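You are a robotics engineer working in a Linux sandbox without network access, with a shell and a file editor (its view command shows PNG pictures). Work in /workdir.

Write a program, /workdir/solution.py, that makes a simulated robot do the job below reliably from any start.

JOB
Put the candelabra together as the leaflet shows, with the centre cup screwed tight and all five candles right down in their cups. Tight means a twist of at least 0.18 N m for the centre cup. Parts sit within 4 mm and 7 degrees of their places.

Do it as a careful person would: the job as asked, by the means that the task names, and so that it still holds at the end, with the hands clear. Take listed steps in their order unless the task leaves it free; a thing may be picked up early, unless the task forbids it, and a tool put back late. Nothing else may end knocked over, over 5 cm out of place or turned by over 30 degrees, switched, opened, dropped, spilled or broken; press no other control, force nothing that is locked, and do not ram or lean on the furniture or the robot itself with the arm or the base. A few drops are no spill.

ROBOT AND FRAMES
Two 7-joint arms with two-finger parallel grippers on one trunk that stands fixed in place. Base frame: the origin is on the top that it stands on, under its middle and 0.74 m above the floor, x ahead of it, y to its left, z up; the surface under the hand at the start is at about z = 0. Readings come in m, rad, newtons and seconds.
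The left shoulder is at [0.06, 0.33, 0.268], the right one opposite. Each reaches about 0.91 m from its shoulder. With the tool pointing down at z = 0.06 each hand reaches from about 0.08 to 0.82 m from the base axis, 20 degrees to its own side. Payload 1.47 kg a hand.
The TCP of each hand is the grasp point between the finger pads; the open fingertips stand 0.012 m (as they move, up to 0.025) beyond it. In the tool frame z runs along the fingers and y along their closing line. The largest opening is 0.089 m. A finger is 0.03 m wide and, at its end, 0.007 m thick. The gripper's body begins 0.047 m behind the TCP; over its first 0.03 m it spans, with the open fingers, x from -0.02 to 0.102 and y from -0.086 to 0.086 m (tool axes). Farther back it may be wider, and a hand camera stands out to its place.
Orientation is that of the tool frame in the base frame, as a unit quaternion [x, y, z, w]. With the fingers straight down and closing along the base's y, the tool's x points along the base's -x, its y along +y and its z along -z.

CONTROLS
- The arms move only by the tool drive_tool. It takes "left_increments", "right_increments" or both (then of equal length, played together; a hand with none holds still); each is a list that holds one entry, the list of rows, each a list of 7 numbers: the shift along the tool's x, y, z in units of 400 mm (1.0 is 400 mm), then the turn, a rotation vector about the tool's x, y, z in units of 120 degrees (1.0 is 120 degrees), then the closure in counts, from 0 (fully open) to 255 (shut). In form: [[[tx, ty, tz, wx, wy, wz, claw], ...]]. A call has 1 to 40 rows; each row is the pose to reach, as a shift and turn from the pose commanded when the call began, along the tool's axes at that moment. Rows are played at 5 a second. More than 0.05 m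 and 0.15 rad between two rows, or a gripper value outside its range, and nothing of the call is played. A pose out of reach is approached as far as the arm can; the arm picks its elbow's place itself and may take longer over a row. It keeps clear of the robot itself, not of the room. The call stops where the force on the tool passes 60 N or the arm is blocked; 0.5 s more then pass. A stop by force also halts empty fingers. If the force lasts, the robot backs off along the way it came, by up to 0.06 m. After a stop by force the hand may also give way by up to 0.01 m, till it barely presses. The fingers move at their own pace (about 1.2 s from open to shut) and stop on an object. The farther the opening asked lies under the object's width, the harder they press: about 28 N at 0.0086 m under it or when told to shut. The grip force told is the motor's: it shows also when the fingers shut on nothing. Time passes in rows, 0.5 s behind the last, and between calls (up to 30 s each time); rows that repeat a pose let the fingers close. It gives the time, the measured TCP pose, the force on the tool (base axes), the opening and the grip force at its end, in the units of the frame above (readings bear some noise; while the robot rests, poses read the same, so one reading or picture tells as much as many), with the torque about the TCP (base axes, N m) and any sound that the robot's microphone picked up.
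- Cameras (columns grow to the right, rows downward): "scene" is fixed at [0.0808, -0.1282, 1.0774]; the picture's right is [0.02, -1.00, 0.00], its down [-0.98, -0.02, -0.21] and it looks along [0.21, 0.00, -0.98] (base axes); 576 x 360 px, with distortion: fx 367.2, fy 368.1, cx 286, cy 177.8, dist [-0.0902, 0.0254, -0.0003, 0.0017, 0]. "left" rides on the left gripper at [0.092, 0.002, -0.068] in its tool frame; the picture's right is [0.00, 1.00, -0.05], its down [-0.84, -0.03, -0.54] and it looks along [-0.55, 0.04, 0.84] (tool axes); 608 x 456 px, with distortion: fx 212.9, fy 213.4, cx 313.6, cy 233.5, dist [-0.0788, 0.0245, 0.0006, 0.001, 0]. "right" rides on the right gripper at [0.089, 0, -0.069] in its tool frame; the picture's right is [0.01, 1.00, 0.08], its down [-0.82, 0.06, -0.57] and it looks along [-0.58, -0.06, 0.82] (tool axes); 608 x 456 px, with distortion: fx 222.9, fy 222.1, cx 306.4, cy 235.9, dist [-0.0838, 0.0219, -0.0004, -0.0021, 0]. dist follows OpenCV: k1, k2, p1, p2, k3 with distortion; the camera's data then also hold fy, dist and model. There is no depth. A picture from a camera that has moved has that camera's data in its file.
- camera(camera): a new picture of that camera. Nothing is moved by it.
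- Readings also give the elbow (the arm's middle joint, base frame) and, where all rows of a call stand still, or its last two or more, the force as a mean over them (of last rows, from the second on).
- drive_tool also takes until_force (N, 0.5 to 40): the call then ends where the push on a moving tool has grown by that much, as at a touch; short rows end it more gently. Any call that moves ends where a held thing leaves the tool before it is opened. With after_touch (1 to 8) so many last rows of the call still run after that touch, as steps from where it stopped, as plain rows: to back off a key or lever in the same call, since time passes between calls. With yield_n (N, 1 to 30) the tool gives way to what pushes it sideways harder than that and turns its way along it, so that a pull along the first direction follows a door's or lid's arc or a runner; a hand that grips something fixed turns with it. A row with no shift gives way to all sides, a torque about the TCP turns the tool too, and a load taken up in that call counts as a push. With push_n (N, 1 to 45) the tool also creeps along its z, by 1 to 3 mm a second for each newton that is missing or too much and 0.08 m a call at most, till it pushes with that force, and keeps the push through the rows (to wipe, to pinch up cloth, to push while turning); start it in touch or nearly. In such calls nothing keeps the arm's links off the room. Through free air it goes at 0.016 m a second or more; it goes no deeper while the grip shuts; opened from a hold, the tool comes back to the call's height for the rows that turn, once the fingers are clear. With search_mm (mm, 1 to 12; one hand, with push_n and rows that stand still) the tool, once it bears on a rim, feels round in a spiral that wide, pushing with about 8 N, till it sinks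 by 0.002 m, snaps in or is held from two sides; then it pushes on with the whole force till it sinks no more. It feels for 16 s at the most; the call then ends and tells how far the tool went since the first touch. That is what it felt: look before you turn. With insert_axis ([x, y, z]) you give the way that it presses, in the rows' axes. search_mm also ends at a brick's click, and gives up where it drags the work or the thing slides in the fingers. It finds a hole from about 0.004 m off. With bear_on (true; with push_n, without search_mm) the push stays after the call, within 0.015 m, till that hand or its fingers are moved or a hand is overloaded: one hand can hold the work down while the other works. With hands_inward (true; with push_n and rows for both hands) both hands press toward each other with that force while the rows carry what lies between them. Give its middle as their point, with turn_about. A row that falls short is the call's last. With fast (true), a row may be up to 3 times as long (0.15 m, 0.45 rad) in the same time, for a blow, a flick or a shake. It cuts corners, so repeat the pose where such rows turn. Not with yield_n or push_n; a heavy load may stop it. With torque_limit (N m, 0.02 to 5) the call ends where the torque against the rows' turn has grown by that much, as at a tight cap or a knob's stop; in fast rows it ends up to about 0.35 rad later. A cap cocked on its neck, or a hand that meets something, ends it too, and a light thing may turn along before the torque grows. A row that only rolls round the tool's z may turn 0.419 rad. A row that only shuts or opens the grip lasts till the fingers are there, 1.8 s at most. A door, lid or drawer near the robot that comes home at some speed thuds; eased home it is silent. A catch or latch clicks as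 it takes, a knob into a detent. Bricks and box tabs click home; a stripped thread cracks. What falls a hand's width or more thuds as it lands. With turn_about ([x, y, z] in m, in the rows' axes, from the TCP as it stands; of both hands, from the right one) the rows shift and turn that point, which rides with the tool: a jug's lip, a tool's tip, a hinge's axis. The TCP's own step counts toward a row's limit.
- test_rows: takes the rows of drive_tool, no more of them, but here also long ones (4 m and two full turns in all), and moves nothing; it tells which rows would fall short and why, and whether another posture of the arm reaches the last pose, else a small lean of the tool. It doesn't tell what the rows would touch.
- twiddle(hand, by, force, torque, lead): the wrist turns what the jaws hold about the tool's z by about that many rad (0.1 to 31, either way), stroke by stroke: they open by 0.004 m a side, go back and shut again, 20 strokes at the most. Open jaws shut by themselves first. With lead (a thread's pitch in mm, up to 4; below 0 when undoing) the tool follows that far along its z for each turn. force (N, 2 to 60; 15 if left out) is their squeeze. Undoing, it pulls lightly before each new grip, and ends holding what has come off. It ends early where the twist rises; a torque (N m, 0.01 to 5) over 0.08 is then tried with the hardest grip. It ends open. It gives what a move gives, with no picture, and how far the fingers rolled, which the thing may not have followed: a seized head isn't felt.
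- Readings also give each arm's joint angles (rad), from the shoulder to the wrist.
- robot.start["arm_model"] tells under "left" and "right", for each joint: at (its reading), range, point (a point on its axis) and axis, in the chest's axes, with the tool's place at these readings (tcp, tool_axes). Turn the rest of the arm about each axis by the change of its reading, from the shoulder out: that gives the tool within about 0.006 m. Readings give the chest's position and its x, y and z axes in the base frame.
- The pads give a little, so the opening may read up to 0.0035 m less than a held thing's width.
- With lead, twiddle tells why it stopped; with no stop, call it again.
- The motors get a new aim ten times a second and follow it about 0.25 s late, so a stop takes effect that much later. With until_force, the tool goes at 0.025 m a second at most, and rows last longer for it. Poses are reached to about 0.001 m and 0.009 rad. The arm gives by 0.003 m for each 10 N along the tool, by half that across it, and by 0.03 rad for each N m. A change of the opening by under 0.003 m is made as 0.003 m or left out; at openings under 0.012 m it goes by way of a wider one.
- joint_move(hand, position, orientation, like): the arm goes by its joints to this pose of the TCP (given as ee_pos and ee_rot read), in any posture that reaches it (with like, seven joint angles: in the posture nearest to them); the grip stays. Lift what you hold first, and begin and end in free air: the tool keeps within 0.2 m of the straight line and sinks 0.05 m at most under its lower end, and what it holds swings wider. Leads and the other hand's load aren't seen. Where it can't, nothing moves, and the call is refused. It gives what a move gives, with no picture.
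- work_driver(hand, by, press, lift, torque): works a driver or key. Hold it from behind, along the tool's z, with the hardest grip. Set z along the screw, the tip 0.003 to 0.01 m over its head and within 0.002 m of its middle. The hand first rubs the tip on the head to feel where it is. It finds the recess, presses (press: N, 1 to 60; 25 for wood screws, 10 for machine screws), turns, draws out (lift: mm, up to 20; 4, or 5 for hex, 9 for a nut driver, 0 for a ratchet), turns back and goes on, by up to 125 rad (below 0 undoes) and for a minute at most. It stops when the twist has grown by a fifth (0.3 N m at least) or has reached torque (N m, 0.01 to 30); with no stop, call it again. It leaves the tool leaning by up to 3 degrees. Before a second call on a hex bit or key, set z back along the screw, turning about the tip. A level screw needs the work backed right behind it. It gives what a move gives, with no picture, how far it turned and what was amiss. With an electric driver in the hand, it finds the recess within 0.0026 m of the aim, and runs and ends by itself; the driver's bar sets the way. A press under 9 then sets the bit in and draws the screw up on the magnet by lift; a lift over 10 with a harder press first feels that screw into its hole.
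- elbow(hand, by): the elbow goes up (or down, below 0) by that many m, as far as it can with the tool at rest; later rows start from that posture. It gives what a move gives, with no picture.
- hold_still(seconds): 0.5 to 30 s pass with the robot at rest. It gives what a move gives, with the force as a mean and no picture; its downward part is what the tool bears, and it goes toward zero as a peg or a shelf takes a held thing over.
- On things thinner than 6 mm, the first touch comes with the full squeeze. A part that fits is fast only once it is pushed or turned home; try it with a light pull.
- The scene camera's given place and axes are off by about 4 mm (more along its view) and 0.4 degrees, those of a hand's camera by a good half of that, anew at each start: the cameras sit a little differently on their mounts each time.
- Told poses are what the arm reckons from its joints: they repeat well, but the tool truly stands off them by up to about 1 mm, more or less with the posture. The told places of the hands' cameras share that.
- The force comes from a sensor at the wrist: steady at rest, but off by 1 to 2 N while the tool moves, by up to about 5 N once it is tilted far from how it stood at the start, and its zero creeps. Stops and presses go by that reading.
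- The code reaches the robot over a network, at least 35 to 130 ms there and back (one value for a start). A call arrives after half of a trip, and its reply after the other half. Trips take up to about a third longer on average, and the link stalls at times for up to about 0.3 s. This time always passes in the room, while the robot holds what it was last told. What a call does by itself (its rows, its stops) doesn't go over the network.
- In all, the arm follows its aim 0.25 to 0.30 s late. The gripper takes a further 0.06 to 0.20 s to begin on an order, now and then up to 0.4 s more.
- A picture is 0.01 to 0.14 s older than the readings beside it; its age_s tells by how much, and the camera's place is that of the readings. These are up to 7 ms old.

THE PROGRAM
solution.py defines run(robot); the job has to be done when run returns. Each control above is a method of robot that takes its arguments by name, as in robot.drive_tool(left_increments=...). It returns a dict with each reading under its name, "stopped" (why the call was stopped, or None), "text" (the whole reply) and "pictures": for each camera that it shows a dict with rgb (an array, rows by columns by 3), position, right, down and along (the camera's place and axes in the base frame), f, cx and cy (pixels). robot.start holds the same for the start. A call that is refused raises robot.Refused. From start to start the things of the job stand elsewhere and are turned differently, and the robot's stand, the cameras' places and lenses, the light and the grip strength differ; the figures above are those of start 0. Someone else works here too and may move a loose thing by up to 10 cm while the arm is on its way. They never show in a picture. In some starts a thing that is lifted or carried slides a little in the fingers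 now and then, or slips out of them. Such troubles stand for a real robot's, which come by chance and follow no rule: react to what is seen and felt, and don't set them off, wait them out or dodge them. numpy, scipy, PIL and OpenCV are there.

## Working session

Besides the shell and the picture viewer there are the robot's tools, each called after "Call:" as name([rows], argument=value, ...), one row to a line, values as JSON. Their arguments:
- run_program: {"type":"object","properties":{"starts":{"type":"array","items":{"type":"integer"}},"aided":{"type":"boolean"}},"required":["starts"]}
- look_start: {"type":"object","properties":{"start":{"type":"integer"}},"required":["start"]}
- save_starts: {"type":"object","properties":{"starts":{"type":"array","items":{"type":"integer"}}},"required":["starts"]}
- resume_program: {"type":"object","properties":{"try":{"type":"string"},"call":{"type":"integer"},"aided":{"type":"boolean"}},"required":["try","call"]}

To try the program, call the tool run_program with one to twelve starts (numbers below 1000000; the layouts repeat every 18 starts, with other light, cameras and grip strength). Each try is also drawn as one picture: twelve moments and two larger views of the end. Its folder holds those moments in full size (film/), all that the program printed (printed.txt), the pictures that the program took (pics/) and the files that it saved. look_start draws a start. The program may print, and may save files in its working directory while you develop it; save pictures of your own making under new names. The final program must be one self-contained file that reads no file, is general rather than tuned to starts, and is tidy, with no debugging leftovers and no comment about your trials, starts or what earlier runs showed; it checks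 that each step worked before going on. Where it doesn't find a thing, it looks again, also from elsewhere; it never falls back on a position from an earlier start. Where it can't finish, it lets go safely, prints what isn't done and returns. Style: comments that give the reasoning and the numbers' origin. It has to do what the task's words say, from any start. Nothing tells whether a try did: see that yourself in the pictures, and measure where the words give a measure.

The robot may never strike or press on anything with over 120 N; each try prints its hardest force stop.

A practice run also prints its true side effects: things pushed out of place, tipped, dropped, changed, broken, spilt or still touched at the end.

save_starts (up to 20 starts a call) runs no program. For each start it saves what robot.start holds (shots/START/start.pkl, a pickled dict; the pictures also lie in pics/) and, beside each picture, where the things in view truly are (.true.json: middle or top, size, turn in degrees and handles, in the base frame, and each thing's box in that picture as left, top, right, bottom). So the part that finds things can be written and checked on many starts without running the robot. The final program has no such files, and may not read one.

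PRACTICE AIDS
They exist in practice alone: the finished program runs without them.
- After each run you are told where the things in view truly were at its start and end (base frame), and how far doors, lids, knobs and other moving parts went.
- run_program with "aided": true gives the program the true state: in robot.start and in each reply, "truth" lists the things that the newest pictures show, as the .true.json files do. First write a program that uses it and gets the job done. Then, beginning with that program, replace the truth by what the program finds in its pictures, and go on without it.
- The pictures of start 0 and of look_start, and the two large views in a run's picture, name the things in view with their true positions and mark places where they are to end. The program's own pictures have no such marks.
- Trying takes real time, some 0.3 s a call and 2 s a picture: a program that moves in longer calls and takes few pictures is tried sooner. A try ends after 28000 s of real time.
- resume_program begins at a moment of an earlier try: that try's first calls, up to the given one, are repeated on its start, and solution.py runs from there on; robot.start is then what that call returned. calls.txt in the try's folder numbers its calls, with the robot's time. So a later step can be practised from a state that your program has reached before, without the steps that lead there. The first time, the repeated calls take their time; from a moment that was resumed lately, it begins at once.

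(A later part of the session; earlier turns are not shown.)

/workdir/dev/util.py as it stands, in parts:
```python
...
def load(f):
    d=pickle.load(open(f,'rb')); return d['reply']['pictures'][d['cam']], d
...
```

```bash
cd /workdir && cat src/p3_room.py
```

```text
# ---------------------------------------------------------------------------
# The table and what stands on it
# ---------------------------------------------------------------------------

class Table:
    """Wherever a camera has seen cloth, the sight line is free. All else counts as taken."""

    CELL = 0.01
    TALLEST = 0.28  # the leaflet, at 0.265, is the tallest thing on the table
    BASE = 0.11  # the radius of the arms' bases, which stand on it and may hide its corners

    def __init__(self, shoulders):
        self.level = -0.005  # midway in the range that the robot's stand allows, till it is felt
        self.shoulders = np.array(shoulders)
        self.xs, self.ys = 0.35 + span(0.75, self.CELL), span(1.0, self.CELL)  # all that the arms reach
        self.cells = lattice(self.xs, self.ys, [0.0])
        self.heights = np.full(len(self.cells), self.TALLEST)
        self.edges = None

    def carve(self, view):
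        for height in np.arange(0, self.TALLEST - 0.01, 0.02):
            open_cells = np.flatnonzero(self.heights > height)
            pixels = view.project(self.cells[open_cells] + (self.level + height) * Z)
            framed = view.frames(pixels)
            column, row = pixels[framed].round().astype(int).T
            self.heights[open_cells[framed][view.cloth[row, column] > 0]] = height
        bare = ndimage.binary_opening((self.heights == 0).reshape(len(self.xs), -1), np.ones((4, 4)))
        corners = np.vstack([self.cells[bare.ravel()], *(self.shoulders + spun(self.BASE * X, Z, 8))])
        self.edges = ConvexHull(corners[:, :2]).equations

    def inset(self, points):
        """How far points lie within the table's outline. Any side may be a wall, but for those behind the robot."""
        beyond = points[..., :2] @ self.edges[:, :2].T + self.edges[:, 2]
        return -np.where((self.edges[:, 0] < -0.3) & (points[..., 2:3] > self.TALLEST), -1, beyond).max(-1)

    def height_at(self, point):
        return self.heights[norm((self.cells - point)[:, :2]).argmin()]

    def claim(self, thing):
        """Take a recognised part off the map; from now on its own shape stands for it."""
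        # A standing candle has its block, 24 mm high, for up to 45 mm round it.
        in_block = thing.shape is CANDLE and thing.pose[2, 2] > 0.9
        close = np.flatnonzero(norm((self.cells - thing.middle)[:, :2]) < 0.2)
        close = close[cKDTree(thing.cloud[:, :2]).query(self.cells[close, :2])[0] < (0.045 if in_block else 0.025)]
        self.heights[close] = np.minimum(self.heights[close], 0.024 * in_block)

    def clutter(self):
        """Surface points of all that the map holds."""
        heights = self.heights * (self.inset(self.cells) > 0)
        lowest = ndimage.minimum_filter(heights.reshape(len(self.xs), -1), 3).ravel()
        layers = [self.cells[(lowest < z) & (z < heights)] + z * Z for z in np.arange(0.01, self.TALLEST, 0.02)]
        return np.concatenate(layers + [(self.cells + heights[:, None] * Z)[heights > 0]]) + self.level * Z


# ---------------------------------------------------------------------------
# The arms
# ---------------------------------------------------------------------------

HANDS = ("left", "right")
DOWN = turn(Y, np.pi)
ROW_SHIFT, ROW_TURN = 0.02, 0.1  # an easy pace, at 5 rows a second


class Trouble(Exception):
    """A step did not work out."""


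class NoWay(Trouble):
    """A move was not made, so nothing has been disturbed."""


class Hopeless(Exception):
    """Trying again is of no use."""


def pinch(gap, margin):
    """A cost that is 0 with the margin kept and 1 at touch."""
    return (1 - gap / margin).clip(0, None) ** 2


TOO_RISKY = 1.25  # a little over 1, since the hand and the map are modelled on the large side


def box_gap(points, boxes):
    """Each point's distance from the nearest box; below zero inside."""
    beyond = np.maximum(boxes[:, None, 0] - points, points - boxes[:, None, 1])
    return (norm(beyond.clip(0, None)) + beyond.max(-1).clip(None, 0)).min(0)


def straight(start, goal, step):
    """Poses a row apart, from start (left out) to goal."""
    move = inv(start) @ goal
    rows = int(max(norm(place(move)) / step, norm(rotvec(move)) / ROW_TURN)) + 1
    shares = np.arange(1, rows + 1) / rows
    return start @ shift(shares[:, None] * place(move)) @ turn(rotvec(move), shares)


def legs(a, b, step):
    """Joint angles from a (left out) to b; the last joint has a short lever and may go thrice as far."""
    return np.linspace(a, b, int(np.ceil((abs(b - a) / (1, 1, 1, 1, 1, 1, 3)).max() / step)) + 1)[1:]


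class Arm:
    def __init__(self, robot, name):
        self.robot, self.name, self.reading = robot, name, robot.start
        model, chest = robot.start["arm_model"][name], shift(robot.start["chest position"])
        chest[:3, :3] = np.transpose(robot.start["chest axes"])
        self.rest, self.range = np.array(model["at"]), np.array(model["range"])
        self.pivots, self.axes = carry(chest, np.array(model["point"])), unit(np.array(model["axis"]) @ chest[:3, :3].T)
        self.rest_tool = shift(model["tcp"])
        self.rest_tool[:3, :3] = np.transpose(model["tool_axes"])
        self.rest_tool = chest @ self.rest_tool
        self.shoulder = self.pivots[0]
        self.mount = Mount()
        self.aim, self.claw = self.pose, 0
        # The thing in the hand, the grasp chosen, its true pose in the tool frame, and the opening at which it was taken.
        self.held, self.grasp, self.grip, self.width = None, None, None, 0.0
        self.tried = []  # tool poses that it has gone for in the present step
        self.first_view = self.look()
        self.eye = carry(inv(self.pose), self.first_view.eye)

    def read(self, what):
        return np.array(self.reading[f"{self.name}_{what}"], float)

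    @property
    def pose(self):
        return shift(self.read("ee_pos")) @ turn(Rotation.from_quat(self.read("ee_rot")).as_rotvec())

    @property
    def opening(self):
        return float(self.read("opening"))

    def look(self):
        picture = self.robot.camera(camera=self.name)["pictures"][self.name]
        return View(picture, self.mount, self.pose, self.opening)

    def chain(self, angles):
        """Tool poses, joint pivots and joint axes for rows of joint angles."""
        pose, pivots, axes = shift(0 * angles[:, :3]), [], []
        for pivot, axis, angle in zip(self.pivots, self.axes, (angles - self.rest).T):
            pivots.append(pose[:, :3, :3] @ pivot + place(pose))
            axes.append(pose[:, :3, :3] @ axis)
            pose = pose @ about(pivot, turn(axis, angle))
        return pose @ self.rest_tool, np.stack(pivots, 1), np.stack(axes, 1)

    def solve(self, poses):
        """Joint angles for tool poses with the elbow up (third joint at 0), and by how much they miss."""
        bearing = heading(place(poses) - 0.25 * poses[:, :3, 2] - self.shoulder)
        side = np.sign(self.axes[0, 2])  # the arms mirror each other
        angles = np.tile([0, 0, 0, 1.2, 0, 1.2, 0.0], (len(poses), 1))
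        angles[:, 0] = side * bearing
        angles[:, 6] = side * (bearing - heading(poses[:, :3, 1]) - np.pi / 2)
        for _ in range(14):
            tool, pivots, axes = self.chain(angles)
            error = np.hstack([place(poses) - place(tool), 0.3 * rotvec(poses @ inv(tool))])
            jacobian = np.dstack([np.cross(axes, place(tool)[:, None] - pivots), 0.3 * axes])
            jacobian[:, 2] = 0
            step = (jacobian @ np.linalg.solve(jacobian.swapaxes(1, 2) @ jacobian + 1e-4 * np.eye(6), error[..., None]))[..., 0]
            angles += step / np.maximum(1, abs(step).max(1, keepdims=True) / 0.4)
        return wrap(angles), norm(error)

    def balls(self, angles):
        """The arm as spheres (x, y, z, radius): upper arm and elbow, forearm and wrist, hand, camera."""
        tool, pivots, _ = self.chain(angles)
        shoulder, elbow, wrist, flange = pivots[:, 0], pivots[:, 3], pivots[:, 5], pivots[:, 6]
        eye = tool[:, :3, :3] @ self.eye + place(tool)
        spheres = [(a + share * (b - a), radius) for a, b, sizes in (
            (shoulder, elbow, {0: 0.11, 0.35: 0.08, 0.7: 0.09, 1: 0.11}),
            (elbow, wrist, {0.25: 0.08, 0.5: 0.06, 0.75: 0.06, 1: 0.07}),
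            (flange, place(tool), {-0.6: 0.06, 0: 0.06, 0.5: 0.08, 0.9: 0.05})) for share, radius in sizes.items()]
        return np.stack([np.c_[centre, np.full(len(angles), radius)] for centre, radius in spheres + [(eye, 0.035)]], 1)

    def note(self, reading, aim=None):
        """Take in a reply. Tells why the arm stopped early, or None."""
        self.reading = reading
        # Rows count from the commanded pose, which the motors follow in steps of 1 mm and 0.5 degrees.
        # Keeping track of it avoids adding up these roundings.
        self.aim = self.pose if aim is None or self.miss(aim) > 4 * MM else aim
        if self.held:
            self.held.pose = self.pose @ self.grip
            if self.opening < self.width - 3 * MM:
                lost, self.held = self.held, None
                raise Trouble(f"the {lost.shape.name} slipped out of the {self.name} hand")
        return reading["stopped"]

    def miss(self, goal):
        return apart(self.pose, goal)

    def drive(self, poses, **options):
        moves = inv(self.aim) @ poses
        rows = np.c_[place(moves) / 0.4, rotvec(moves) / (120 * DEG), np.full(len(moves), self.claw)]
        return self.note(self.robot.drive_tool(**{f"{self.name}_increments": [rows.tolist()]}, **options), poses[-1])

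    def move(self, *goals):
        rows = [[*straight(start, goal, ROW_SHIFT), goal] for start, goal in zip((self.aim, *goals), goals)]
        if self.drive(np.concatenate(rows)) or self.miss(goals[-1]) > 0.01:
            raise Trouble(f"the {self.name} hand was held up")

    def feel(self, goal, force, step=4 * MM):
        """Move toward a pose till the push has grown by so many newtons. Tells whether it did."""
        start, way = self.aim, place(goal) - place(self.aim)
        if not self.drive(straight(start, goal, max(step, norm(way) / 39)), until_force=force):
            return False
        self.aim = shift(unit(way) * (unit(way) @ (place(self.pose) - place(goal)))) @ goal
        return True

    def press(self, force, seconds, wring=0.0, **options):
        """Push the load down along its axis, following whatever gives way, and turn it to and fro by wring."""
        # The last stroke is a clockwise one: had the centre cup followed its candle, that would draw it tight again.
        rolls = turn(Z, wring * np.sin(np.arange(1, round(5 * seconds) + 1) * np.pi / 8) ** 2)
        load = self.grip if self.held else DOWN
        self.drive(self.aim @ load @ rolls @ inv(load), push_n=force, insert_axis=(-load[:3, 2]).tolist(), **options)
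        self.aim = self.pose

    def swing(self, goal, angles):
        try:
            reply = self.robot.joint_move(hand=self.name, position=place(goal).tolist(), like=angles.tolist(),
                                          orientation=Rotation.from_matrix(goal[:3, :3]).as_quat().tolist())
        except self.robot.Refused as refusal:
            raise NoWay(f"the {self.name} arm refused a move: {refusal}") from refusal
        if self.note(reply, goal):
            raise Trouble(f"the {self.name} arm did not get there: {reply['stopped']}")

    def open_to(self, opening):
        self.claw = int(np.clip(255 * (1 - opening / WIDEST), 0, 255))
        self.drive(np.array([self.aim] * 2))


class Planner:
    """Moves the arms clear of the table, the things on it and each other."""

    def __init__(self, robot):
        self.robot, self.arms = robot, [Arm(robot, name) for name in HANDS]
        self.table, self.things = Table([arm.shoulder for arm in self.arms]), []
        fixed = [View(picture, Mount()) for name, picture in robot.start["pictures"].items() if name not in HANDS]
        for view in fixed + [arm.first_view for arm in self.arms]:
            self.table.carve(view)

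    def other(self, arm):
        return self.arms[arm is self.arms[0]]

    def obstacles(self, skip=()):
        return np.concatenate([self.table.clutter()] + [thing.cloud for thing in self.things if thing not in skip])

    def judge(self, arm, opening, points, alone=False):
        """A function that gives the risk of tool poses: 0 is easy, from 1 on something touches or is out of reach.

        points are the obstacles on the table. alone leaves out the hand's load and the other arm, which will make room.
        """
        bodies = [(np.eye(4), hand_boxes(opening))]
        if arm.held and not alone:
            bodies.append((arm.grip, np.array([[arm.held.shape.low, arm.held.shape.high]])))
        corners = np.concatenate([carry(frame, lattice(*box.T)) for frame, boxes in bodies for box in boxes])
        tree = cKDTree(points)
        # The camera pole at the origin and the arms' columns are higher than the table's map.
        balls = [(0, 0, z, 0.05) for z in np.arange(0.05, 0.9, 0.05)]
        balls += [(*a.shoulder[:2], z, 0.065) for a in self.arms for z in np.arange(0.05, 0.3, 0.05)]
        rival = self.other(arm).balls(self.other(arm).read("joint angles")[None])[0]
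        balls = np.vstack([balls, rival[:1] if alone else rival])

        def gap(pose, spots):
            return np.min([box_gap(carry(inv(pose @ frame), spots), boxes) for frame, boxes in bodies], axis=0)

        def risk(poses, angles=None):
            angles, miss = arm.solve(poses) if angles is None else (angles, np.zeros(len(poses)))
            spare = np.minimum(angles - arm.range[:, 0], arm.range[:, 1] - angles)
            links, outer = arm.balls(angles)[:, 2:9], carry(poses, corners)
            centres, radii = links[:, 2:, :3], links[:, 2:, 3]  # of the forearm and wrist
            cost = norm(np.transpose([
                np.minimum(miss / MM, 10),
                pinch(spare, 0.45).sum(1),  # near a joint's end the elbow swings out
                pinch(2.75 - angles[:, 3], 0.4) + pinch(angles[:, 3] - 0.5, 0.4),  # the elbow folded up, or straight
                pinch(angles[:, 5] - 0.1, 0.4),  # a straight wrist is singular
                pinch(2.2 - abs(angles[:, 4]), 0.7),
                pinch((norm(centres[:, :, None] - balls[:, :3]) - radii[..., None] - balls[:, 3]).min((1, 2)), 0.03),
                pinch((tree.query(centres, distance_upper_bound=0.15)[0] - radii).min(1), 0.03),
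                pinch((self.table.inset(links) - links[..., 3]).min(1) + 0.02, 0.04),
                pinch(self.table.inset(outer).min(1) + 0.01, 0.04),
                pinch(outer[..., 2].min(1) - self.table.level, 1.5 * MM),
                pinch(carry(poses, arm.eye[None])[:, 0, 2] - 0.02 - self.table.level, 0.015)]))
            for index in np.flatnonzero(cost < 5):
                pose = poses[index]
                near = points[((points > outer[index].min(0) - 0.02) & (points < outer[index].max(0) + 0.02)).all(1)]
                cost[index] = norm([cost[index], pinch(gap(pose, near).min(initial=1), 0.02),
                                    pinch((gap(pose, balls[:, :3]) - balls[:, 3]).min(), 0.03)])
            return cost

        return risk

    def routes(self, arm, goal):
        """Ways to a goal as lists of joint angles, the plainest and lowest first."""
        ends = np.array([arm.pose, goal])
        now, ((_, end), (_, short)) = arm.read("joint angles"), arm.solve(ends)
        floors = [0] + [z for z in (0.17, 0.23, 0.29, 0.35, 0.42) if z > ends[:, 2, 3].min()]
        # A detour rolls the hand at one spot of the way only, drawn in toward the shoulder and away from walls.
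        for detour, floor in itertools.product([None, *lattice((0.5, 0, 1), (0, 0.1, 0.2))], floors):
            lifts = (floor - ends[:, 2, 3]).clip(0, None)
            corners, miss = arm.solve(shift(lifts[:, None] * Z) @ ends)
            a, b = np.where(lifts[:, None] > 0, corners, [now, end])
            route, misses = [now, a, b, end], [short, *miss[lifts > 0]]
            if detour is not None:
                spot = arm.chain((a + detour[0] * (b - a))[None])[0]
                via, miss = arm.solve(shift(detour[1] * unit((arm.shoulder - place(spot)) * (1, 1, 0))) @ spot)
                route[2:2] = np.r_[via[0, :6], a[6]], np.r_[via[0, :6], b[6]]
                misses.append(miss[0])
            if max(misses) < MM:
                yield route

    def travel(self, arm, goal, yielding=False):
        """Long moves go by the joints: along rows the arm would swing its elbow out as the hand turns."""
        if not yielding:
            self.make_room(arm, goal)
        risk = self.judge(arm, arm.opening, self.obstacles([arm.held]))
        best, least = None, 1
        for route in self.routes(arm, goal):
            angles = np.concatenate([route[:1]] + [legs(a, b, 0.06) for a, b in zip(route, route[1:])])
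            risks = risk(arm.chain(angles)[0], angles)
            # A tight start or goal is no fault of the way; what counts is a risk that rises in between.
            worst = (risks - np.maximum(np.minimum.accumulate(risks), np.minimum.accumulate(risks[::-1])[::-1])).max()
            if worst < least - 0.05 and risks[-1] < TOO_RISKY:
                best, least = route, worst
            if least < 0.1:
                break
        if best is None:
            raise NoWay(f"no free way for the {arm.name} hand")
        for angles in np.concatenate([legs(a, b, 1.0) for a, b in zip(best, best[1:])])[:-1]:
            arm.swing(arm.chain(angles[None])[0][0], angles)
        arm.swing(goal, best[-1])

    def make_room(self, arm, goal):
        """Take the other arm away from this one's way to a goal."""
        ways = [np.linspace(*arm.solve(shift(rise * Z) @ np.array([arm.pose, goal]))[0], 6) for rise in (0, 0.15)]
        self.park(self.other(arm), arm.balls(np.concatenate(ways)).reshape(-1, 4))

    def park(self, arm, busy):
        """If an arm is near these spheres, draw it in, high up by its shoulder."""
        def crowding(angles):
            balls = arm.balls(angles)[:, 2:, None]
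            return pinch((norm(balls[..., :3] - busy[:, :3]) - balls[..., 3] - busy[:, 3]).min((1, 2)), 0.25)

        now = crowding(arm.read("joint angles")[None])[0]
        if now < 0.3:
            return
        outward = np.sign(arm.shoulder[1]) * np.arange(-40, 121, 20) * DEG  # never behind the camera pole
        bearing, radius, height, roll = lattice(outward, (0.23, 0.32), (0.34, 0.48, 0.62), span(1.6, 1.6)).T
        spots = (shift(arm.shoulder * (1, 1, 0)) @ turn(Z, bearing) @ shift(np.c_[radius, 0 * radius, height])
                 @ turn(Z, np.pi + roll) @ DOWN)
        crowded, risk = crowding(arm.solve(spots)[0]), self.judge(arm, arm.opening, self.obstacles())(spots)
        cost = crowded + risk + 0.3 * height + 0.1 * arm.miss(spots)
        for index in np.argsort(cost)[:12]:
            if risk[index] < 0.7 and crowded[index] < 0.8 * now:
                with contextlib.suppress(NoWay):
                    self.travel(arm, spots[index], yielding=True)
                    return

    def look_at(self, point, distance, arms=None, bearing=None):
        """A picture of a point from above, by the hand that gets there best; None if neither does.

        With a bearing the camera stands 25 degrees off the vertical to that side.
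        """
        yaw, lean, slant = lattice(np.arange(12) * 30 * DEG, (0, 20 * DEG), (15 * DEG, 25 * DEG, 35 * DEG)).T
        # The fingers hide what lies more than 40 degrees from the tool's axis.
        rays = np.c_[-np.sin(slant), 0 * slant, np.cos(slant)]
        poses = shift(point) @ turn(Z, yaw) @ turn(Y, lean) @ DOWN
        sight = -(poses[:, :3, :3] @ rays[..., None])[..., 0]
        wanted = Z if bearing is None else (turn(Z, bearing) @ turn(Y, 25 * DEG))[:3, 2]
        options = []
        for arm in arms or [arm for arm in self.arms if not arm.held]:
            spots = poses @ shift(-distance * rays - arm.eye)
            risk = self.judge(arm, WIDEST, self.obstacles(), alone=True)(spots)
            cost = risk + 0.5 * norm(sight - wanted) + 0.2 * abs(slant - 25 * DEG) + 0.2 * arm.miss(spots)
            options += [(cost[i], arm, spots[i]) for i in np.argsort(cost)[:2] if risk[i] < 0.7]
        for _, arm, spot in sorted(options, key=lambda option: option[0]):
            with contextlib.suppress(NoWay):
                self.travel(arm, spot)
                if arm.claw:
                    arm.open_to(WIDEST)
                view = arm.look()
                self.table.carve(view)
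                return view
        return None
```

```bash
cd /workdir && cat src/p6_handle.py
```

```text
# ---------------------------------------------------------------------------
# Handling the parts
# ---------------------------------------------------------------------------

PLAY = 0.02  # the jaws open that much wider than the part
HOVER = 0.06  # the hand takes a last look from that far off
BARRED = 9.0  # the cost of what can't be done
STOPOVER = 0.6  # the cost of setting a part down on its way, where a hand can take it afresh
ON_EDGE = turn(X, 77 * DEG)  # a pan that is let go like this falls the right way up
# Lifted by a socket, a branch would pry the jaws open. Raised no more than this, its far end stays on the table.
DRAGGED = shift(0.012 * Z)


class Grasp:
    """A hold across a round stretch of a part, with the tool at a slant to that stretch's axis, the frame's z."""

    def __init__(self, frame, width, floor, slant, sides):
        tool, ahead = turn(Y, slant) @ DOWN, -1 if slant > 0 else 1
        corner = carry(tool, np.array([ahead * 0.015, 0, fingertip(width)]))  # the lowest one of the pads
        # The nearer the slant is to 45 degrees, the more that corner alone touches the part, so it goes on the axis.
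        past = np.clip(-6 * MM / np.tan(1.99 * abs(slant) + 1e-6), -0.015, 0.015)
        self.tool, self.width = frame @ shift((ahead * past, 0, floor) - corner) @ tool, width
        self.slant = abs(slant)
        self.spins = turn(Z, np.arange(sides) * 2 * np.pi / sides)  # the part offers this hold from so many sides


def grasps(shape, sides, *holds):
    """The holds at all slants at which the hand's body and camera stay clear of the part."""
    slants = np.array([0, 12, -12, 22, -22, 32, -32, 41, -41, 52, 62, -62, 90, -90]) * DEG
    return [grasp for grasp in (Grasp(*hold, slant, sides) for hold in holds for slant in slants)
            if box_gap(carry(inv(grasp.tool), shape.cloud), hand_boxes(grasp.width)[6:]).min() > 3 * MM]


# Each hold gives its frame, its width, and the height in that frame down to which the fingers reach: just clear of the
# table, of a collar or bow, or of the candles next door.
GRASPS = {LONG: grasps(LONG, 2, (UPRIGHT, 0.032, 0.003)),
          SHORT: grasps(SHORT, 2, (UPRIGHT, 0.032, 0.003)),
          BEAD: grasps(BEAD, 16, (UPRIGHT, 0.037, 0.003)),
          PAN: grasps(PAN, 16, (UPRIGHT, 0.055, 0.002), (INVERTED, 0.055, -0.009)),
          CUP: grasps(CUP, 16, (UPRIGHT, 0.0285, 0.028), (INVERTED, 0.034, -0.028)),
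          CANDLE: grasps(CANDLE, 16, (UPRIGHT, 0.021, 0.058), (INVERTED, 0.021, -0.04))}


def socket_grasps(shape, rolls):
    arm, floor = {LONG: (0.115, 0.022), SHORT: (0.085, 0.029)}[shape]
    return grasps(shape, 1, *((shift(x * X) @ turn(Z, roll * DEG), 0.028, floor) for x, roll in lattice((-arm, arm), rolls)))


# With the jaws closing along a branch, a fallen one can be rolled back up.
BY_SOCKET = {shape: socket_grasps(shape, (-90, 90)) for shape in BRANCHES}
BRACES = [grasp for grasp in socket_grasps(LONG, range(0, 360, 30)) if 20 * DEG < grasp.slant < 70 * DEG]
COLLAR = Grasp(UPRIGHT, 0.034, 0.0155, 0, 16)  # where the pads have most leverage on the centre cup
POKES = [Grasp(UPRIGHT, 0, 0.003, slant * DEG, 12) for slant in (0, 20, -20, 40)]  # empty fingers, to push with

# The start and the goal are poses of the part, turned about its axis to suit the hand.
# It is either fitted to its seat, or carried or dragged to a spot on the table.
Move = collections.namedtuple("Move", "cost arm grasp start goal kind", defaults=[None] * 5)


class Seat:
    """Where a part belongs on another, and how far above that place it comes free."""

    def __init__(self, part, base, offset, depth):
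        self.part, self.base, self.offset, self.depth = part, base, offset, depth

    @property
    def pose(self):
        return self.base.pose @ self.offset

    @property
    def aligned(self):
        """Its pose, turned about the upright as the part now is."""
        return self.pose @ turn(Z, heading((inv(self.pose) @ self.part.pose)[:3, 0]))

    @property
    def grips(self):
        """Whether the part is a candle stuck in its socket: pulling at it would lift the whole stand."""
        return self.part.shape is CANDLE and norm(place(self.part.pose) - place(self.pose)) < self.depth - 5 * MM


class Handler(Lookout):
    """Chooses hand and grasp, picks parts up and sets them down."""

    def __init__(self, robot):
        super().__init__(robot)
        self.mishaps = 0  # in the present step

    def tools(self, grasp, poses):
        """Tool poses that hold a part at these poses, raised if the fingers would graze the table."""
        tools = poses @ grasp.tool
        lowest = carry(tools, lattice((-0.016, 0.016), (-grasp.width / 2, grasp.width / 2), [fingertip(grasp.width)]))
        return shift((self.table.level + 0.002 - lowest[..., 2].min(-1)).clip(0, None)[..., None] * Z) @ tools

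    def beside(self, seat):
        """The obstacles for a hand at a seat: all but the post or socket itself."""
        points = self.obstacles([seat.part])
        return points[norm((points - place(seat.pose))[:, :2]) > 0.021]

    def efforts(self, arm, grasp, poses, points):
        """For each pose of a part: the least cost of holding it there, and that pose turned about its axis to suit."""
        spun_poses = poses[:, None] @ grasp.spins
        tools = self.tools(grasp, spun_poses.reshape(-1, 4, 4))
        cost = BARRED * ((abs(tools[:, 2, 1]) > 0.2) | (tools[:, 2, 2] > -0.4))  # the jaws close level, from above
        for way in (0 * Z, -HOVER * tools[:, :3, 2], 2 * HOVER * Z):
            left = cost < TOO_RISKY
            if left.any():
                risk = self.judge(arm, grasp.width + PLAY, points, alone=True)
                cost[left] = np.maximum(cost[left], risk((shift(way) @ tools)[left]))
        cost += np.where(cost < TOO_RISKY, cost ** 3, BARRED)  # a near miss is worse than a stopover
        # Of equally safe grasps, take a plain one near the hand, at an easy distance from the shoulder.
        cost += 0.35 * min(grasp.slant, 0.6) + 0.1 * arm.miss(tools) + abs(tools[:, 2, 1])
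        cost += 0.3 * abs(norm((place(tools) - arm.shoulder)[:, :2]) - 0.4)
        cost += sum(0.4 * pinch(apart(tool, tools), 0.06) for tool in arm.tried)  # so that another gets its turn
        cost = cost.reshape(len(poses), -1)
        return cost.min(1), spun_poses[np.arange(len(poses)), cost.argmin(1)]

    def least_efforts(self, thing, poses, onward=lambda arm, grasp: 0):
        """For each pose of a thing, the least cost of taking it there and going on with that hand and grasp."""
        points, least = self.obstacles([thing]), np.full(len(poses), BARRED)
        for arm, grasp in itertools.product(self.arms, GRASPS[thing.shape]):
            if onward(arm, grasp) < BARRED:
                least = np.minimum(least, self.efforts(arm, grasp, poses, points)[0] + onward(arm, grasp))
        return least

    def takings(self, thing, choice=GRASPS):
        """The ways to take a thing from where it is, the cheapest first."""
        points, moves = self.obstacles([thing]), []
        for arm, grasp in itertools.product(self.arms, choice[thing.shape]):
            (cost,), (start,) = self.efforts(arm, grasp, thing.pose[None], points)
            moves.append(Move(cost, arm, grasp, start))
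        return sorted(moves, key=lambda move: move.cost)

    def access(self, thing):
        return self.takings(thing)[0].cost

    def fitting(self, seat, arm, grasp):
        """The cost of putting a part on its seat with that hand and grasp, and its pose there."""
        # The cup has to be spun about the tool's axis. For the rest, a slight slant adds to the arms' reach;
        # but a slanted arm gives way sideways as it presses, so the second step, 22 degrees, costs more than a stopover.
        if grasp.slant > 25 * DEG * (seat.part.shape is not CUP):
            return BARRED, None
        (cost,), (pose,) = self.efforts(arm, grasp, seat.pose[None], self.beside(seat))
        return cost + 7 * grasp.slant ** 2, pose

    def reach(self, seat):
        return min(self.fitting(seat, arm, grasp)[0] for arm in self.arms for grasp in GRASPS[seat.part.shape])

    def room(self, thing, poses):
        """How far a thing would be from all else at these poses, seen from above."""
        outlines = carry(poses, thing.shape.cloud[::7])[..., :2]
        return cKDTree(self.obstacles([thing])[:, :2]).query(outlines, distance_upper_bound=0.1)[0].min(1)

    def spots(self, thing, rest):
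        """Poses at which a part could be set down: away from the branches, close by, and best where both hands reach."""
        shape = thing.shape
        yaws = np.arange(0, 360, 45) if rest is not UPRIGHT else np.arange(0, 180, 22.5 if shape in BRANCHES else 180)
        points = lattice(np.arange(0.1, 0.7, 0.04), span(0.68, 0.04), [0])
        points = points[(self.table.inset(points) > 0.12) & (norm((points - self.foot.middle)[:, :2]) > 0.19)]
        poses = shift(points)[:, None] @ rested(shape, turn(Z, yaws * DEG) @ rest @ shift(-shape.middle), self.table.level)
        poses, points = poses.reshape(-1, 4, 4), points.repeat(len(yaws), 0)
        room = self.room(thing, poses) - 0.025 * (rest is not UPRIGHT)  # what lies needs more, to roll or topple
        cost = norm(points - 0.3 * X) + 0.3 * norm((points - thing.middle)[:, :2]) - 2 * room.clip(0, 0.06) + (room < 0.025)
        return poses[np.argsort(cost)[:np.clip((room > 0.025).sum(), 1, 16 * len(yaws))]]

    def plan(self, seat, aside):
        """The next move of a part toward its seat, if there is any; with aside, one that leaves it on the table.

        The goals come in stages: 0 is the seat, 1 upright on the table, 2 on its side there.
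        """
        part, shape, points = seat.part, seat.part.shape, self.obstacles([seat.part])
        if self.reach(seat) >= BARRED:
            raise NoWay(f"neither hand reaches the place of the {shape.name}")

        @cache
        def goals(stage):
            """Their poses on the table, and the cost that remains after each."""
            poses = self.spots(part, UPRIGHT if stage == 1 else ON_EDGE if shape is PAN else LYING)
            return poses, self.least_efforts(part, poses, lambda arm, grasp: delivery(stage - 1, arm, grasp)[0]) + STOPOVER

        @cache
        def delivery(stage, arm, grasp):
            """The cost to the end and the best goal, once the part is held that way."""
            if stage == 0:
                return self.fitting(seat, arm, grasp)
            poses, remains = goals(stage)
            costs, poses = self.efforts(arm, grasp, poses, points)
            return (costs + remains).min(), poses[(costs + remains).argmin()]

        best = Move(BARRED)
        for stage, move in itertools.product(range(aside, 3), self.takings(part)):
            if move.cost + stage * (STOPOVER + 0.4) < best.cost:  # a stopover's two further grasps cost 0.4 at least
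                onward, goal = delivery(stage, move.arm, move.grasp)
                if move.cost + onward < best.cost:
                    best = move._replace(cost=move.cost + onward, goal=goal, kind="carry" if stage else "fit")
        # A standing branch is dragged only if further looks have shown no more room round its hub.
        if not best.arm and shape in BRANCHES and (self.mishaps > 1 or not upright(part)):
            return self.plan_drag(part)
        return best

    def plan_drag(self, branch):
        """A move that stands a branch up by a socket and draws it to where its hub can be had."""
        shape, points, steps = branch.shape, self.obstacles([branch]), lattice(span(0.06, 0.03), span(0.06, 0.03), [0])
        goals = rested(shape, shift(branch.middle + steps) @ turn(Z, heading(branch.pose[:3, 0])), self.table.level)
        remains = self.least_efforts(branch, goals).clip(None, 2) + 5 * norm(steps) + 3 * pinch(self.room(branch, goals), 0.015)
        # It tips over at about 40 degrees, so from 25 it rocks down onto its feet.
        roll = np.arcsin(branch.pose[2, 1].clip(-1, 1)).clip(-25 * DEG, 25 * DEG)
        goals, best = rested(shape, goals @ turn(X, roll), self.table.level), Move(BARRED)
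        for move in self.takings(branch, BY_SOCKET):
            if move.cost + remains.min() < best.cost:
                costs = self.efforts(move.arm, move.grasp, goals, points)[0] + remains
                way = straight(branch.pose, goals[costs.argmin()], ROW_SHIFT)
                cost = costs.min() + self.efforts(move.arm, move.grasp, DRAGGED @ way, points)[0].max(initial=move.cost)
                if cost < best.cost:
                    best = move._replace(cost=cost, goal=way[-1], kind="drag")
        return best

    def take(self, thing, move):
        """Shut the fingers on a thing, after a last look at it."""
        arm, grasp, shape, thing.pose = move.arm, move.grasp, thing.shape, move.start
        arm.tried.append(self.tools(grasp, move.start))
        arm.open_to(grasp.width + PLAY)
        for _ in range(3):
            self.travel(arm, self.tools(grasp, thing.pose) @ shift(-HOVER * Z))
            before, swing = thing.pose, 0 if round_from_above(thing) else 0.01 / shape.radius
            if track([thing], [arm.look()], self.things, 0.015, swing) < SEEN[shape]:
                thing.pose = before
                raise Trouble(f"the {shape.name} is not where it was")
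            if norm(carry(before, shape.cloud) - thing.cloud).max() < 6 * MM:
                break
        tool = self.tools(grasp, thing.pose)
        if arm.feel(tool, 5) and arm.miss(tool) < 0.015:  # a fingertip on a neighbour's rim may get past with less play
            arm.move(arm.aim @ shift(-4 * MM * Z))
            arm.open_to(grasp.width + PLAY / 3)
            arm.feel(tool, 5, step=1.5 * MM)
        if arm.miss(tool) > 3 * MM:
            raise Trouble(f"the {arm.name} hand met something on its way to the {shape.name}")
        arm.open_to(0)
        # The pads give, so the opening may read up to 3.5 mm under the part's width.
        if not -5 * MM < arm.opening - grasp.width < 3 * MM:
            raise Trouble(f"the {shape.name} is not between the fingers as it should be")
        arm.held, arm.grasp, arm.grip, arm.width = thing, grasp, inv(arm.pose) @ thing.pose, arm.opening
        arm.grip[1, 3] -= carry(arm.grip @ grasp.tool, 0.02 * Z)[1]  # the jaws centre it

    def pick(self, thing, move):
        """Take a thing and lift it. If a branch of the stand overhangs it, draw it out from under that."""
        arm = move.arm
        self.take(thing, move)
        risk, low = self.judge(arm, arm.opening, self.obstacles([thing])), shift(0.035 * Z) @ arm.aim

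        def cost(step):
            way = np.r_[np.linspace(0, step, 4), np.linspace(step, step + 0.1 * Z, 6)]
            return risk(shift(way) @ low).max() + 6 * norm(step)

        step = min(np.vstack([0 * X, *spun([0.04 * X, 0.08 * X], Z, 12)]), key=cost)
        corners = [low, shift(step) @ low] if step.any() else []
        arm.move(*corners, shift(step + HOVER * Z) @ arm.aim)
        arm.tried.append(self.tools(move.grasp, move.goal))

    def drag(self, branch, move):
        arm = move.arm
        self.take(branch, move)
        tool, arm.held = move.goal @ inv(arm.grip), None  # after a mishap it is to be let go, not carried off
        arm.move(DRAGGED @ arm.aim)
        arm.feel(DRAGGED @ tool, 12)
        arm.feel(inv(DRAGGED) @ arm.aim, 3, step=1.5 * MM)
        self.let_go(arm)
        branch.pose = move.goal

    def nudge(self, part):
        """Push a part that no grasp gets at by 40 mm toward more room."""
        ways, options = spun(X, Z, 12)[:, 0], []
        goals = shift(0.04 * ways) @ part.pose
        remains = self.least_efforts(part, goals).clip(None, 2) + 3 * pinch(self.room(part, goals), 0.08)
        along, across = ((part.cloud - part.middle) @ axes.T for axes in (ways, np.cross(Z, ways)))
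        behind = (along * (abs(across) < 0.015)).min(0)[:, None] - 0.03  # leaves the fingers some 12 mm off it
        starts = shift(np.r_[part.middle[:2], part.cloud[:, 2].min()] + behind * ways)
        for arm, poke in itertools.product(self.arms, POKES):
            costs, spots = self.efforts(arm, poke, starts, self.obstacles())
            tools = self.tools(poke, spots)
            risks = self.judge(arm, PLAY, self.obstacles([part]), alone=True)(shift(0.052 * ways) @ tools)
            options += zip(costs + risks + BARRED * (risks > 1) + remains, itertools.repeat(arm), tools, ways)
        cost, arm, tool, way = min(options, key=lambda option: option[0])
        if cost > BARRED:
            raise NoWay(f"neither hand gets at the {part.shape.name}")
        arm.tried.append(tool)
        arm.open_to(PLAY)
        self.travel(arm, tool @ shift(-HOVER * Z))
        if not arm.feel(tool, 4):
            arm.feel(shift(0.052 * way) @ tool, 6)
            arm.feel(tool, 6)
        arm.move(tool @ shift(-HOVER * Z))
        part.pose = shift(0.04 * way) @ part.pose

    def sight_held(self, arm, view):
        """Measure how the part sits between the pads, where it may have slid or swivelled. Tells whether it is seen."""
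        tool, thing = view.tool, Thing(arm.held.shape, view.tool @ arm.grip)
        pads, swivel = tool @ shift(0.015 * Z), 3 * DEG * (thing.shape in BRANCHES)
        x, z, pitch, yaw = lattice(span(6 * MM, 1.5 * MM), np.arange(-3, 13, 1.5) * MM, span(8 * DEG, 4 * DEG),
                                   span(2 * swivel, 2 * DEG)).T
        motions = pads @ shift(np.c_[x, 0 * x, z]) @ turn(Y, pitch) @ turn(Z, yaw) @ inv(pads)
        slid = Thing(thing.shape, motions[agreement([thing], [view], motions, blur=1.5).argmax()] @ thing.pose)
        refine([thing], [view], [MM, MM, 0, DEG, 2 * DEG, swivel], frame=pads)
        refine([slid], [view], [MM, MM, MM, DEG, 2 * DEG, swivel], frame=pads)
        # One picture tells depth poorly, so a slide counts only if it fits clearly better.
        if agreement([slid], [view])[0] > agreement([thing], [view])[0] + 0.04:
            thing = slid
        if agreement([thing], [view])[0] < SEEN[thing.shape] / 2:
            return False
        arm.grip = inv(tool) @ thing.pose
        return True

    def let_go(self, arm):
        arm.held = None
        arm.open_to(arm.opening + PLAY)
        arm.move(arm.aim @ shift(-0.07 * Z))

    def set_down(self, arm, goal):
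        thing = arm.held
        self.travel(arm, shift(0.04 * Z) @ goal @ inv(arm.grip))
        self.sight_held(arm, arm.look())
        tool = goal @ inv(arm.grip)
        arm.move(shift(0.02 * Z) @ tool)
        arm.feel(shift(-3 * MM * Z) @ tool, 3, step=1.5 * MM)
        self.let_go(arm)
        thing.pose = goal

    def put_away(self, arm):
        """Set the held part down on any free spot; if there is no way to one, gently on what is below it."""
        thing = arm.held
        for rest in (UPRIGHT, LYING):
            costs, goals = self.efforts(arm, arm.grasp, self.spots(thing, rest), self.obstacles([thing]))
            for index in np.argsort(costs)[:min(4, (costs < BARRED).sum())]:
                with contextlib.suppress(NoWay):
                    self.set_down(arm, goals[index])
                    return
        arm.feel(rested(thing.shape, thing.pose, self.table.level - 3 * MM) @ inv(arm.grip), 3)
        self.let_go(arm)

    def free_hands(self):
        """Back the hands out of whatever they are at, and set down what they hold."""
        for arm in self.arms:
            low = place(arm.pose)[2] < 0.28
            if low and not arm.held and arm.claw == 255:
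                arm.open_to(arm.opening + PLAY)
            if low:
                arm.feel(shift(HOVER * Z) @ arm.aim if arm.held else arm.aim @ shift(-HOVER * Z), 12)
            if arm.held:
                self.put_away(arm)
```

```bash
cd /workdir && grep -n "\[21[5-8]\]" runs/033_start206/printed.txt | cut -c1-700; ls runs/033_start206 runs/033_start206/film; sed -n 210,235p runs/033_start206/calls.txt | cut -c1-250
```

```text
280:    [215] open_to<brace<tighten l [471.5 -69.5 141.3] e [ 0.3  0.1 -0.2] yaw -106.1 lean 40.9 F [ 0.1 -0.1  0.8] M [ 0.08 -0.09  0.04] op 28.7 q [0.5 0.4 0.1 2.  1.  0.8 1.2] t 573.9  
281:    [216] move<tighten<persist r [ 387.4 -155.5  185.5] e [ 0.4 -0.   0.5] yaw 129.0 lean 0.1 F [-0.1 -0.1  0.1] M [ 0.01  0.   -0.01] op 46.9 q [ 0.5 -0.3 -0.   2.5  0.   1.   1.4] t 575.5  
282:    [217] open_to<tighten<persist r [ 386.6 -156.7  187.4] e [-0.4 -1.2  2.4] yaw 129.2 lean 0.7 F [-3.6 -3.7  6.2] M [-0.27  0.18  0.08] op 33.6 q [ 0.5 -0.3 -0.   2.4 -0.   1.   1.4] t 576.6 STOP stopped in row 1 (left hand): the force on the tool passed its limit a {'stops so far': '1, the hardest at 60 N'}
283:    [218] move<tighten<persist r [ 386.6 -156.7  187.3] e [-0.4 -1.2  2.3] yaw 126.5 lean 0.6 F [-2.6 -3.1  5.4] M [-0.2   0.17  0.09] op 33.6 q [ 0.5 -0.3  0.   2.4 -0.   1.   1.4] t 577.6  {'stops so far': '1, the hardest at 60 N'}
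runs/033_start206:
calls.txt
film
film.png
log.pkl
pics
printed.txt
solution.py

runs/033_start206/film:
00_0s.png
01_35s.png
02_57s.png
03_94s.png
04_144s.png
05_238s.png
06_337s.png
07_420s.png
08_648s.png
09_891s.png
10_992s.png
11_1128s.png
210 560.5 s joint_move
211 564.3 s drive_tool
212 566.5 s drive_tool
213 568.5 s joint_move
214 572.3 s drive_tool
215 573.9 s drive_tool
216 575.5 s drive_tool
217 576.6 s drive_tool
218 577.6 s drive_tool
219 578.6 s drive_tool
220 579.6 s drive_tool
221 580.6 s drive_tool
222 581.6 s drive_tool
223 582.6 s drive_tool
224 583.6 s drive_tool
225 584.6 s drive_tool
226 585.6 s drive_tool
227 587.0 s drive_tool
228 588.6 s drive_tool
229 590.0 s drive_tool
230 591.7 s drive_tool
231 591.7 s camera
232 596.0 s drive_tool
233 597.7 s joint_move
234 600.1 s joint_move
235 603.5 s joint_move
```

```bash
cd /workdir && cat dev/log.py | head -150; python3 - <<'E'
import pickle
L=pickle.load(open('runs/033_start206/log.pkl','rb'))
print(type(L), L.keys() if hasattr(L,'keys') else len(L))
E
```

```text
# ======================= development logging (not part of the final program) =======================
import pickle as _pk, time as _time
np.set_printoptions(suppress=True, precision=2, linewidth=220)
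_LOG = {'views': [], 'calls': 0}
def _save():
    _pk.dump(_LOG, open('log.pkl', 'wb'))
_look = Arm.look
def _look2(self):
    r = self.robot.camera(camera=self.name); p = r['pictures'][self.name]; _LOG['calls'] += 1
    v = View(p, self.mount, self.pose, self.opening); v.index = len(_LOG['views']); v.truth = r.get('truth')
    job = _LOG_JOB[0] if _LOG_JOB else None
    _LOG['views'].append(dict(cam=self.name, pic={k: x for k, x in p.items() if k != 'rgb'}, tool=self.pose, opening=self.opening, mount=self.mount.error.copy(),
        truth=r.get('truth'), call=_LOG['calls'], level=job.table.level if job else 0, things=[(t.shape.name, t.pose.copy(), t is self.held) for t in job.things] if job else []))
    print(f'  [{_LOG["calls"]}] look {v.index} {self.name}')
    return v
_LOG_JOB = []
Arm.look = _look2
def lean_and_yaw(pose):
    axis = np.cross(-Z, pose[:3, 2])
    lean = unit(axis) * np.arctan2(norm(axis), -pose[2, 2])
    return lean, heading((turn(-lean) @ pose @ DOWN)[:3, 0])
_note = Arm.note
def _note2(self, reading, aim=None):
    _LOG['calls'] += 1
    r = _note(self, reading, aim)
    import sys
    names = []; f = sys._getframe(1)
    while f and len(names) < 3:
        if not f.f_code.co_name.startswith('_') and f.f_code.co_name not in ('drive', 'swing', 'run', '<module>'): names.append(f.f_code.co_name)
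        f = f.f_back
    lean, yaw = lean_and_yaw(self.pose)
    extra = {k: v for k, v in reading.items() if not k.startswith(('left', 'right', 'chest', 'head', 'stopped in')) and k not in ('text', 'pictures', 'truth', 'time', 'stopped')}
    print(f'    [{_LOG["calls"]}]', '<'.join(names), self.name[0], (place(self.pose) * 1000).round(1), 'e', ((place(self.pose) - place(self.aim)) * 1000).round(1), 'yaw %.1f lean %.1f' % (yaw / DEG, norm(lean) / DEG), 'F', self.read('ft_force'), 'M', self.read('moment'), 'op %.1f' % (self.opening * 1000),
          'q', self.read('joint angles').round(1), 't', reading['time'], ('STOP ' + r[:70]) if r else '', extra or '')
    return r
Arm.note = _note2
import io as _io, zlib as _zlib
class _P(_pk.Pickler):
    def persistent_id(self, o):
        if isinstance(o, Shape): return ('shape', o.name)
        if isinstance(o, type) and globals().get(o.__name__) is o and o.__module__ == Shape.__module__: return ('class', o.__name__)
        if isinstance(o, View): return ('none',)
        if _LOG_JOB and o is _LOG_JOB[0].robot: return ('robot',)
def _snap(tag, extra=None):
    if not _LOG_JOB: return
    f = _io.BytesIO(); _P(f).dump((_LOG_JOB[0], extra)); S = _LOG.setdefault('snaps', [])
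    S.append((tag, _LOG['calls'], _zlib.compress(f.getvalue(), 1))); return len(S) - 1
_tinit = Trouble.__init__
def _tinit2(self, *a):
    import sys
    loc = {k: v for k, v in sys._getframe(1).f_locals.items() if isinstance(v, (Arm, Thing, Seat)) or isinstance(v, np.ndarray) and v.size <= 16}
    print('  TROUBLE', *a, '[snap %s]' % _snap(a[0] if a else '', loc)); _tinit(self, *a)
Trouble.__init__ = _tinit2
_pinit = Planner.__init__
def _pinit2(self, robot):
    _pinit(self, robot); _LOG_JOB[:] = [self]; _LOG['start'] = {k: v for k, v in robot.start.items() if k != 'pictures'}
Planner.__init__ = _pinit2
_NAMES = {'bead': 'spacer bead', 'candle': 'red candle', 'foot': 'candelabra foot'}
def _err(t):
    for e in _LOG['views'][::-1][:12]:
        c = [x for x in e['truth'] or [] if x['name'] == _NAMES.get(t.shape.name, t.shape.name)]
        if c:
            x = min(c, key=lambda x: norm(t.middle - x['centre']))
            if norm(t.middle - x['centre']) > 0.03 and len(c) < KIT.get(t.shape, 1): continue
            s = 'err %s' % ((t.middle - x['centre']) * 1000).round(1)
            if t.shape in (LONG, SHORT, FOOT): s += ' yaw %.1f' % (wrap(heading(t.pose[:3, 0]) - x['yaw'] * DEG, np.pi / 2) / DEG)
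            return s + ' tilt %.1f/%d' % (np.arccos(min(1, t.pose[2, 2])) / DEG, x['tilt'])
    return 'at %s tilt %.1f yaw %.1f' % ((t.middle * 1000).round(1), np.arccos(min(1, t.pose[2, 2])) / DEG, heading(t.pose[:3, 0]) / DEG)
def _wrap(owner, name, after, before=None):
    f = owner[name] if isinstance(owner, dict) else getattr(owner, name)
    def g(*a, **k):
        b = before(*a, **k) if before else None
        t = _time.process_time(); r = f(*a, **k)
        s = after(r, b, *a, **k)
        if s: print('*', name, s, '(%.1fs)' % (_time.process_time() - t))
        return r
    g.__code__ = g.__code__.replace(co_name='_g')
    owner.__setitem__(name, g) if isinstance(owner, dict) else setattr(owner, name, g)
import sys as _sys
_wrap(globals(), 'track', lambda r, b, g, *a, **k: None if _sys._getframe(2).f_code.co_name in ('identify', 'prop_up', 'has_strayed') else '%s %.2f %s' % (g[0].shape.name, r, _err(g[0])))
_wrap(globals(), 'candidates', lambda r, b, s, *a: '%s %s' % (s.name, [round(float(x[0]), 2) for x in r[:KIT.get(s, 1) + 3]]))
_wrap(Job, 'identify', lambda r, b, j, t: '%s %.2f %s' % (t.shape.name, r, _err(t)))
_wrap(Job, 'find', lambda r, b, *a, **k: '; '.join(t.shape.name + ' ' + _err(t) for t in r))
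_wrap(Job, 'has_strayed', lambda r, b, j, t, v: r and t.shape.name + ' ' + _err(t))
_wrap(Job, 'calibrate', lambda r, b, j: ' '.join('%s %s %s' % (arm.name, place(arm.mount.error) * 1000, rotvec(arm.mount.error) / DEG) for arm in j.arms) + ' level %.1f foot %s' % (j.table.level * 1000, _err(j.foot)))
_wrap(Job, 'nudge', lambda r, b, j, t: '%s from %s to %s' % (t.shape.name, b, t.middle), lambda j, t: t.middle)
_wrap(Job, 'rehearse', lambda r, b, j: str([round(float(x[0]), 2) for x in r]) + " reach " + str([round(float(x[1]), 2) for x in r]))
_wrap(Job, 'plan', lambda r, b, j, seat, *a, **k: r.arm and '#%s %s %s slant %.0f cost %.2f from %s/%.0f to %s/%.0f %s' % ([s.part for s in j.seats].index(seat.part), seat.part.shape.name, r.arm.name, np.arctan2(r.grasp.tool[2, 0], -r.grasp.tool[2, 2]) / DEG, r.cost, place(r.start), np.arccos(r.start[2, 2].clip(-1, 1)) / DEG, place(r.goal), np.arccos(r.goal[2, 2].clip(-1, 1)) / DEG, r.kind))
_wrap(Job, 'gauge', lambda r, b, j, seat, views: '%s rise %s agree %.2f %s' % (seat.part.shape.name, r and round(r * 1000, 1), agreement([seat.part], views, others=j.things)[0], _err(seat.part)))
_wrap(Job, 'sight_held', lambda r, b, j, arm, v: '%s agree %.2f moved %s %s %s' % (arm.held.shape.name, agreement([Thing(arm.held.shape, v.tool @ arm.grip)], [v])[0], ((carry(arm.grip, arm.held.shape.middle) - carry(b, arm.held.shape.middle)) * 1000).round(1), (rotvec(arm.grip @ inv(b)) / DEG).round(1), _err(Thing(arm.held.shape, v.tool @ arm.grip))), lambda j, arm, v: arm.grip.copy())
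_wrap(Job, 'lower', lambda r, b, j, arm, seat, home: '%s %s calls %d off(tool) %s' % (arm.held.shape.name, r, _LOG['calls'] - b, (place(inv(home) @ arm.pose) * 1000).round(1)), lambda *a: _LOG['calls'])
_wrap(Job, 'sight_post', lambda r, b, j, v: _err(j.foot))
for _n in ('advance', 'set_aside', 'tighten', 'recover'): _wrap(Job, _n, lambda *a: None, lambda j, seat, n=_n: print('* ====', n, seat.part.shape.name, 'after call', _LOG['calls'], '[snap %s]' % _snap(n, seat)))
_run = run
def run(robot):
    t = _time.process_time()
    try: _run(robot)
    finally:
        _save(); print(' ' * 3000); print('cpu', round(_time.process_time() - t), 'calls', _LOG['calls'], 'views', len(_LOG['views']))
<class 'dict'> dict_keys(['views', 'calls', 'start', 'snaps'])
```

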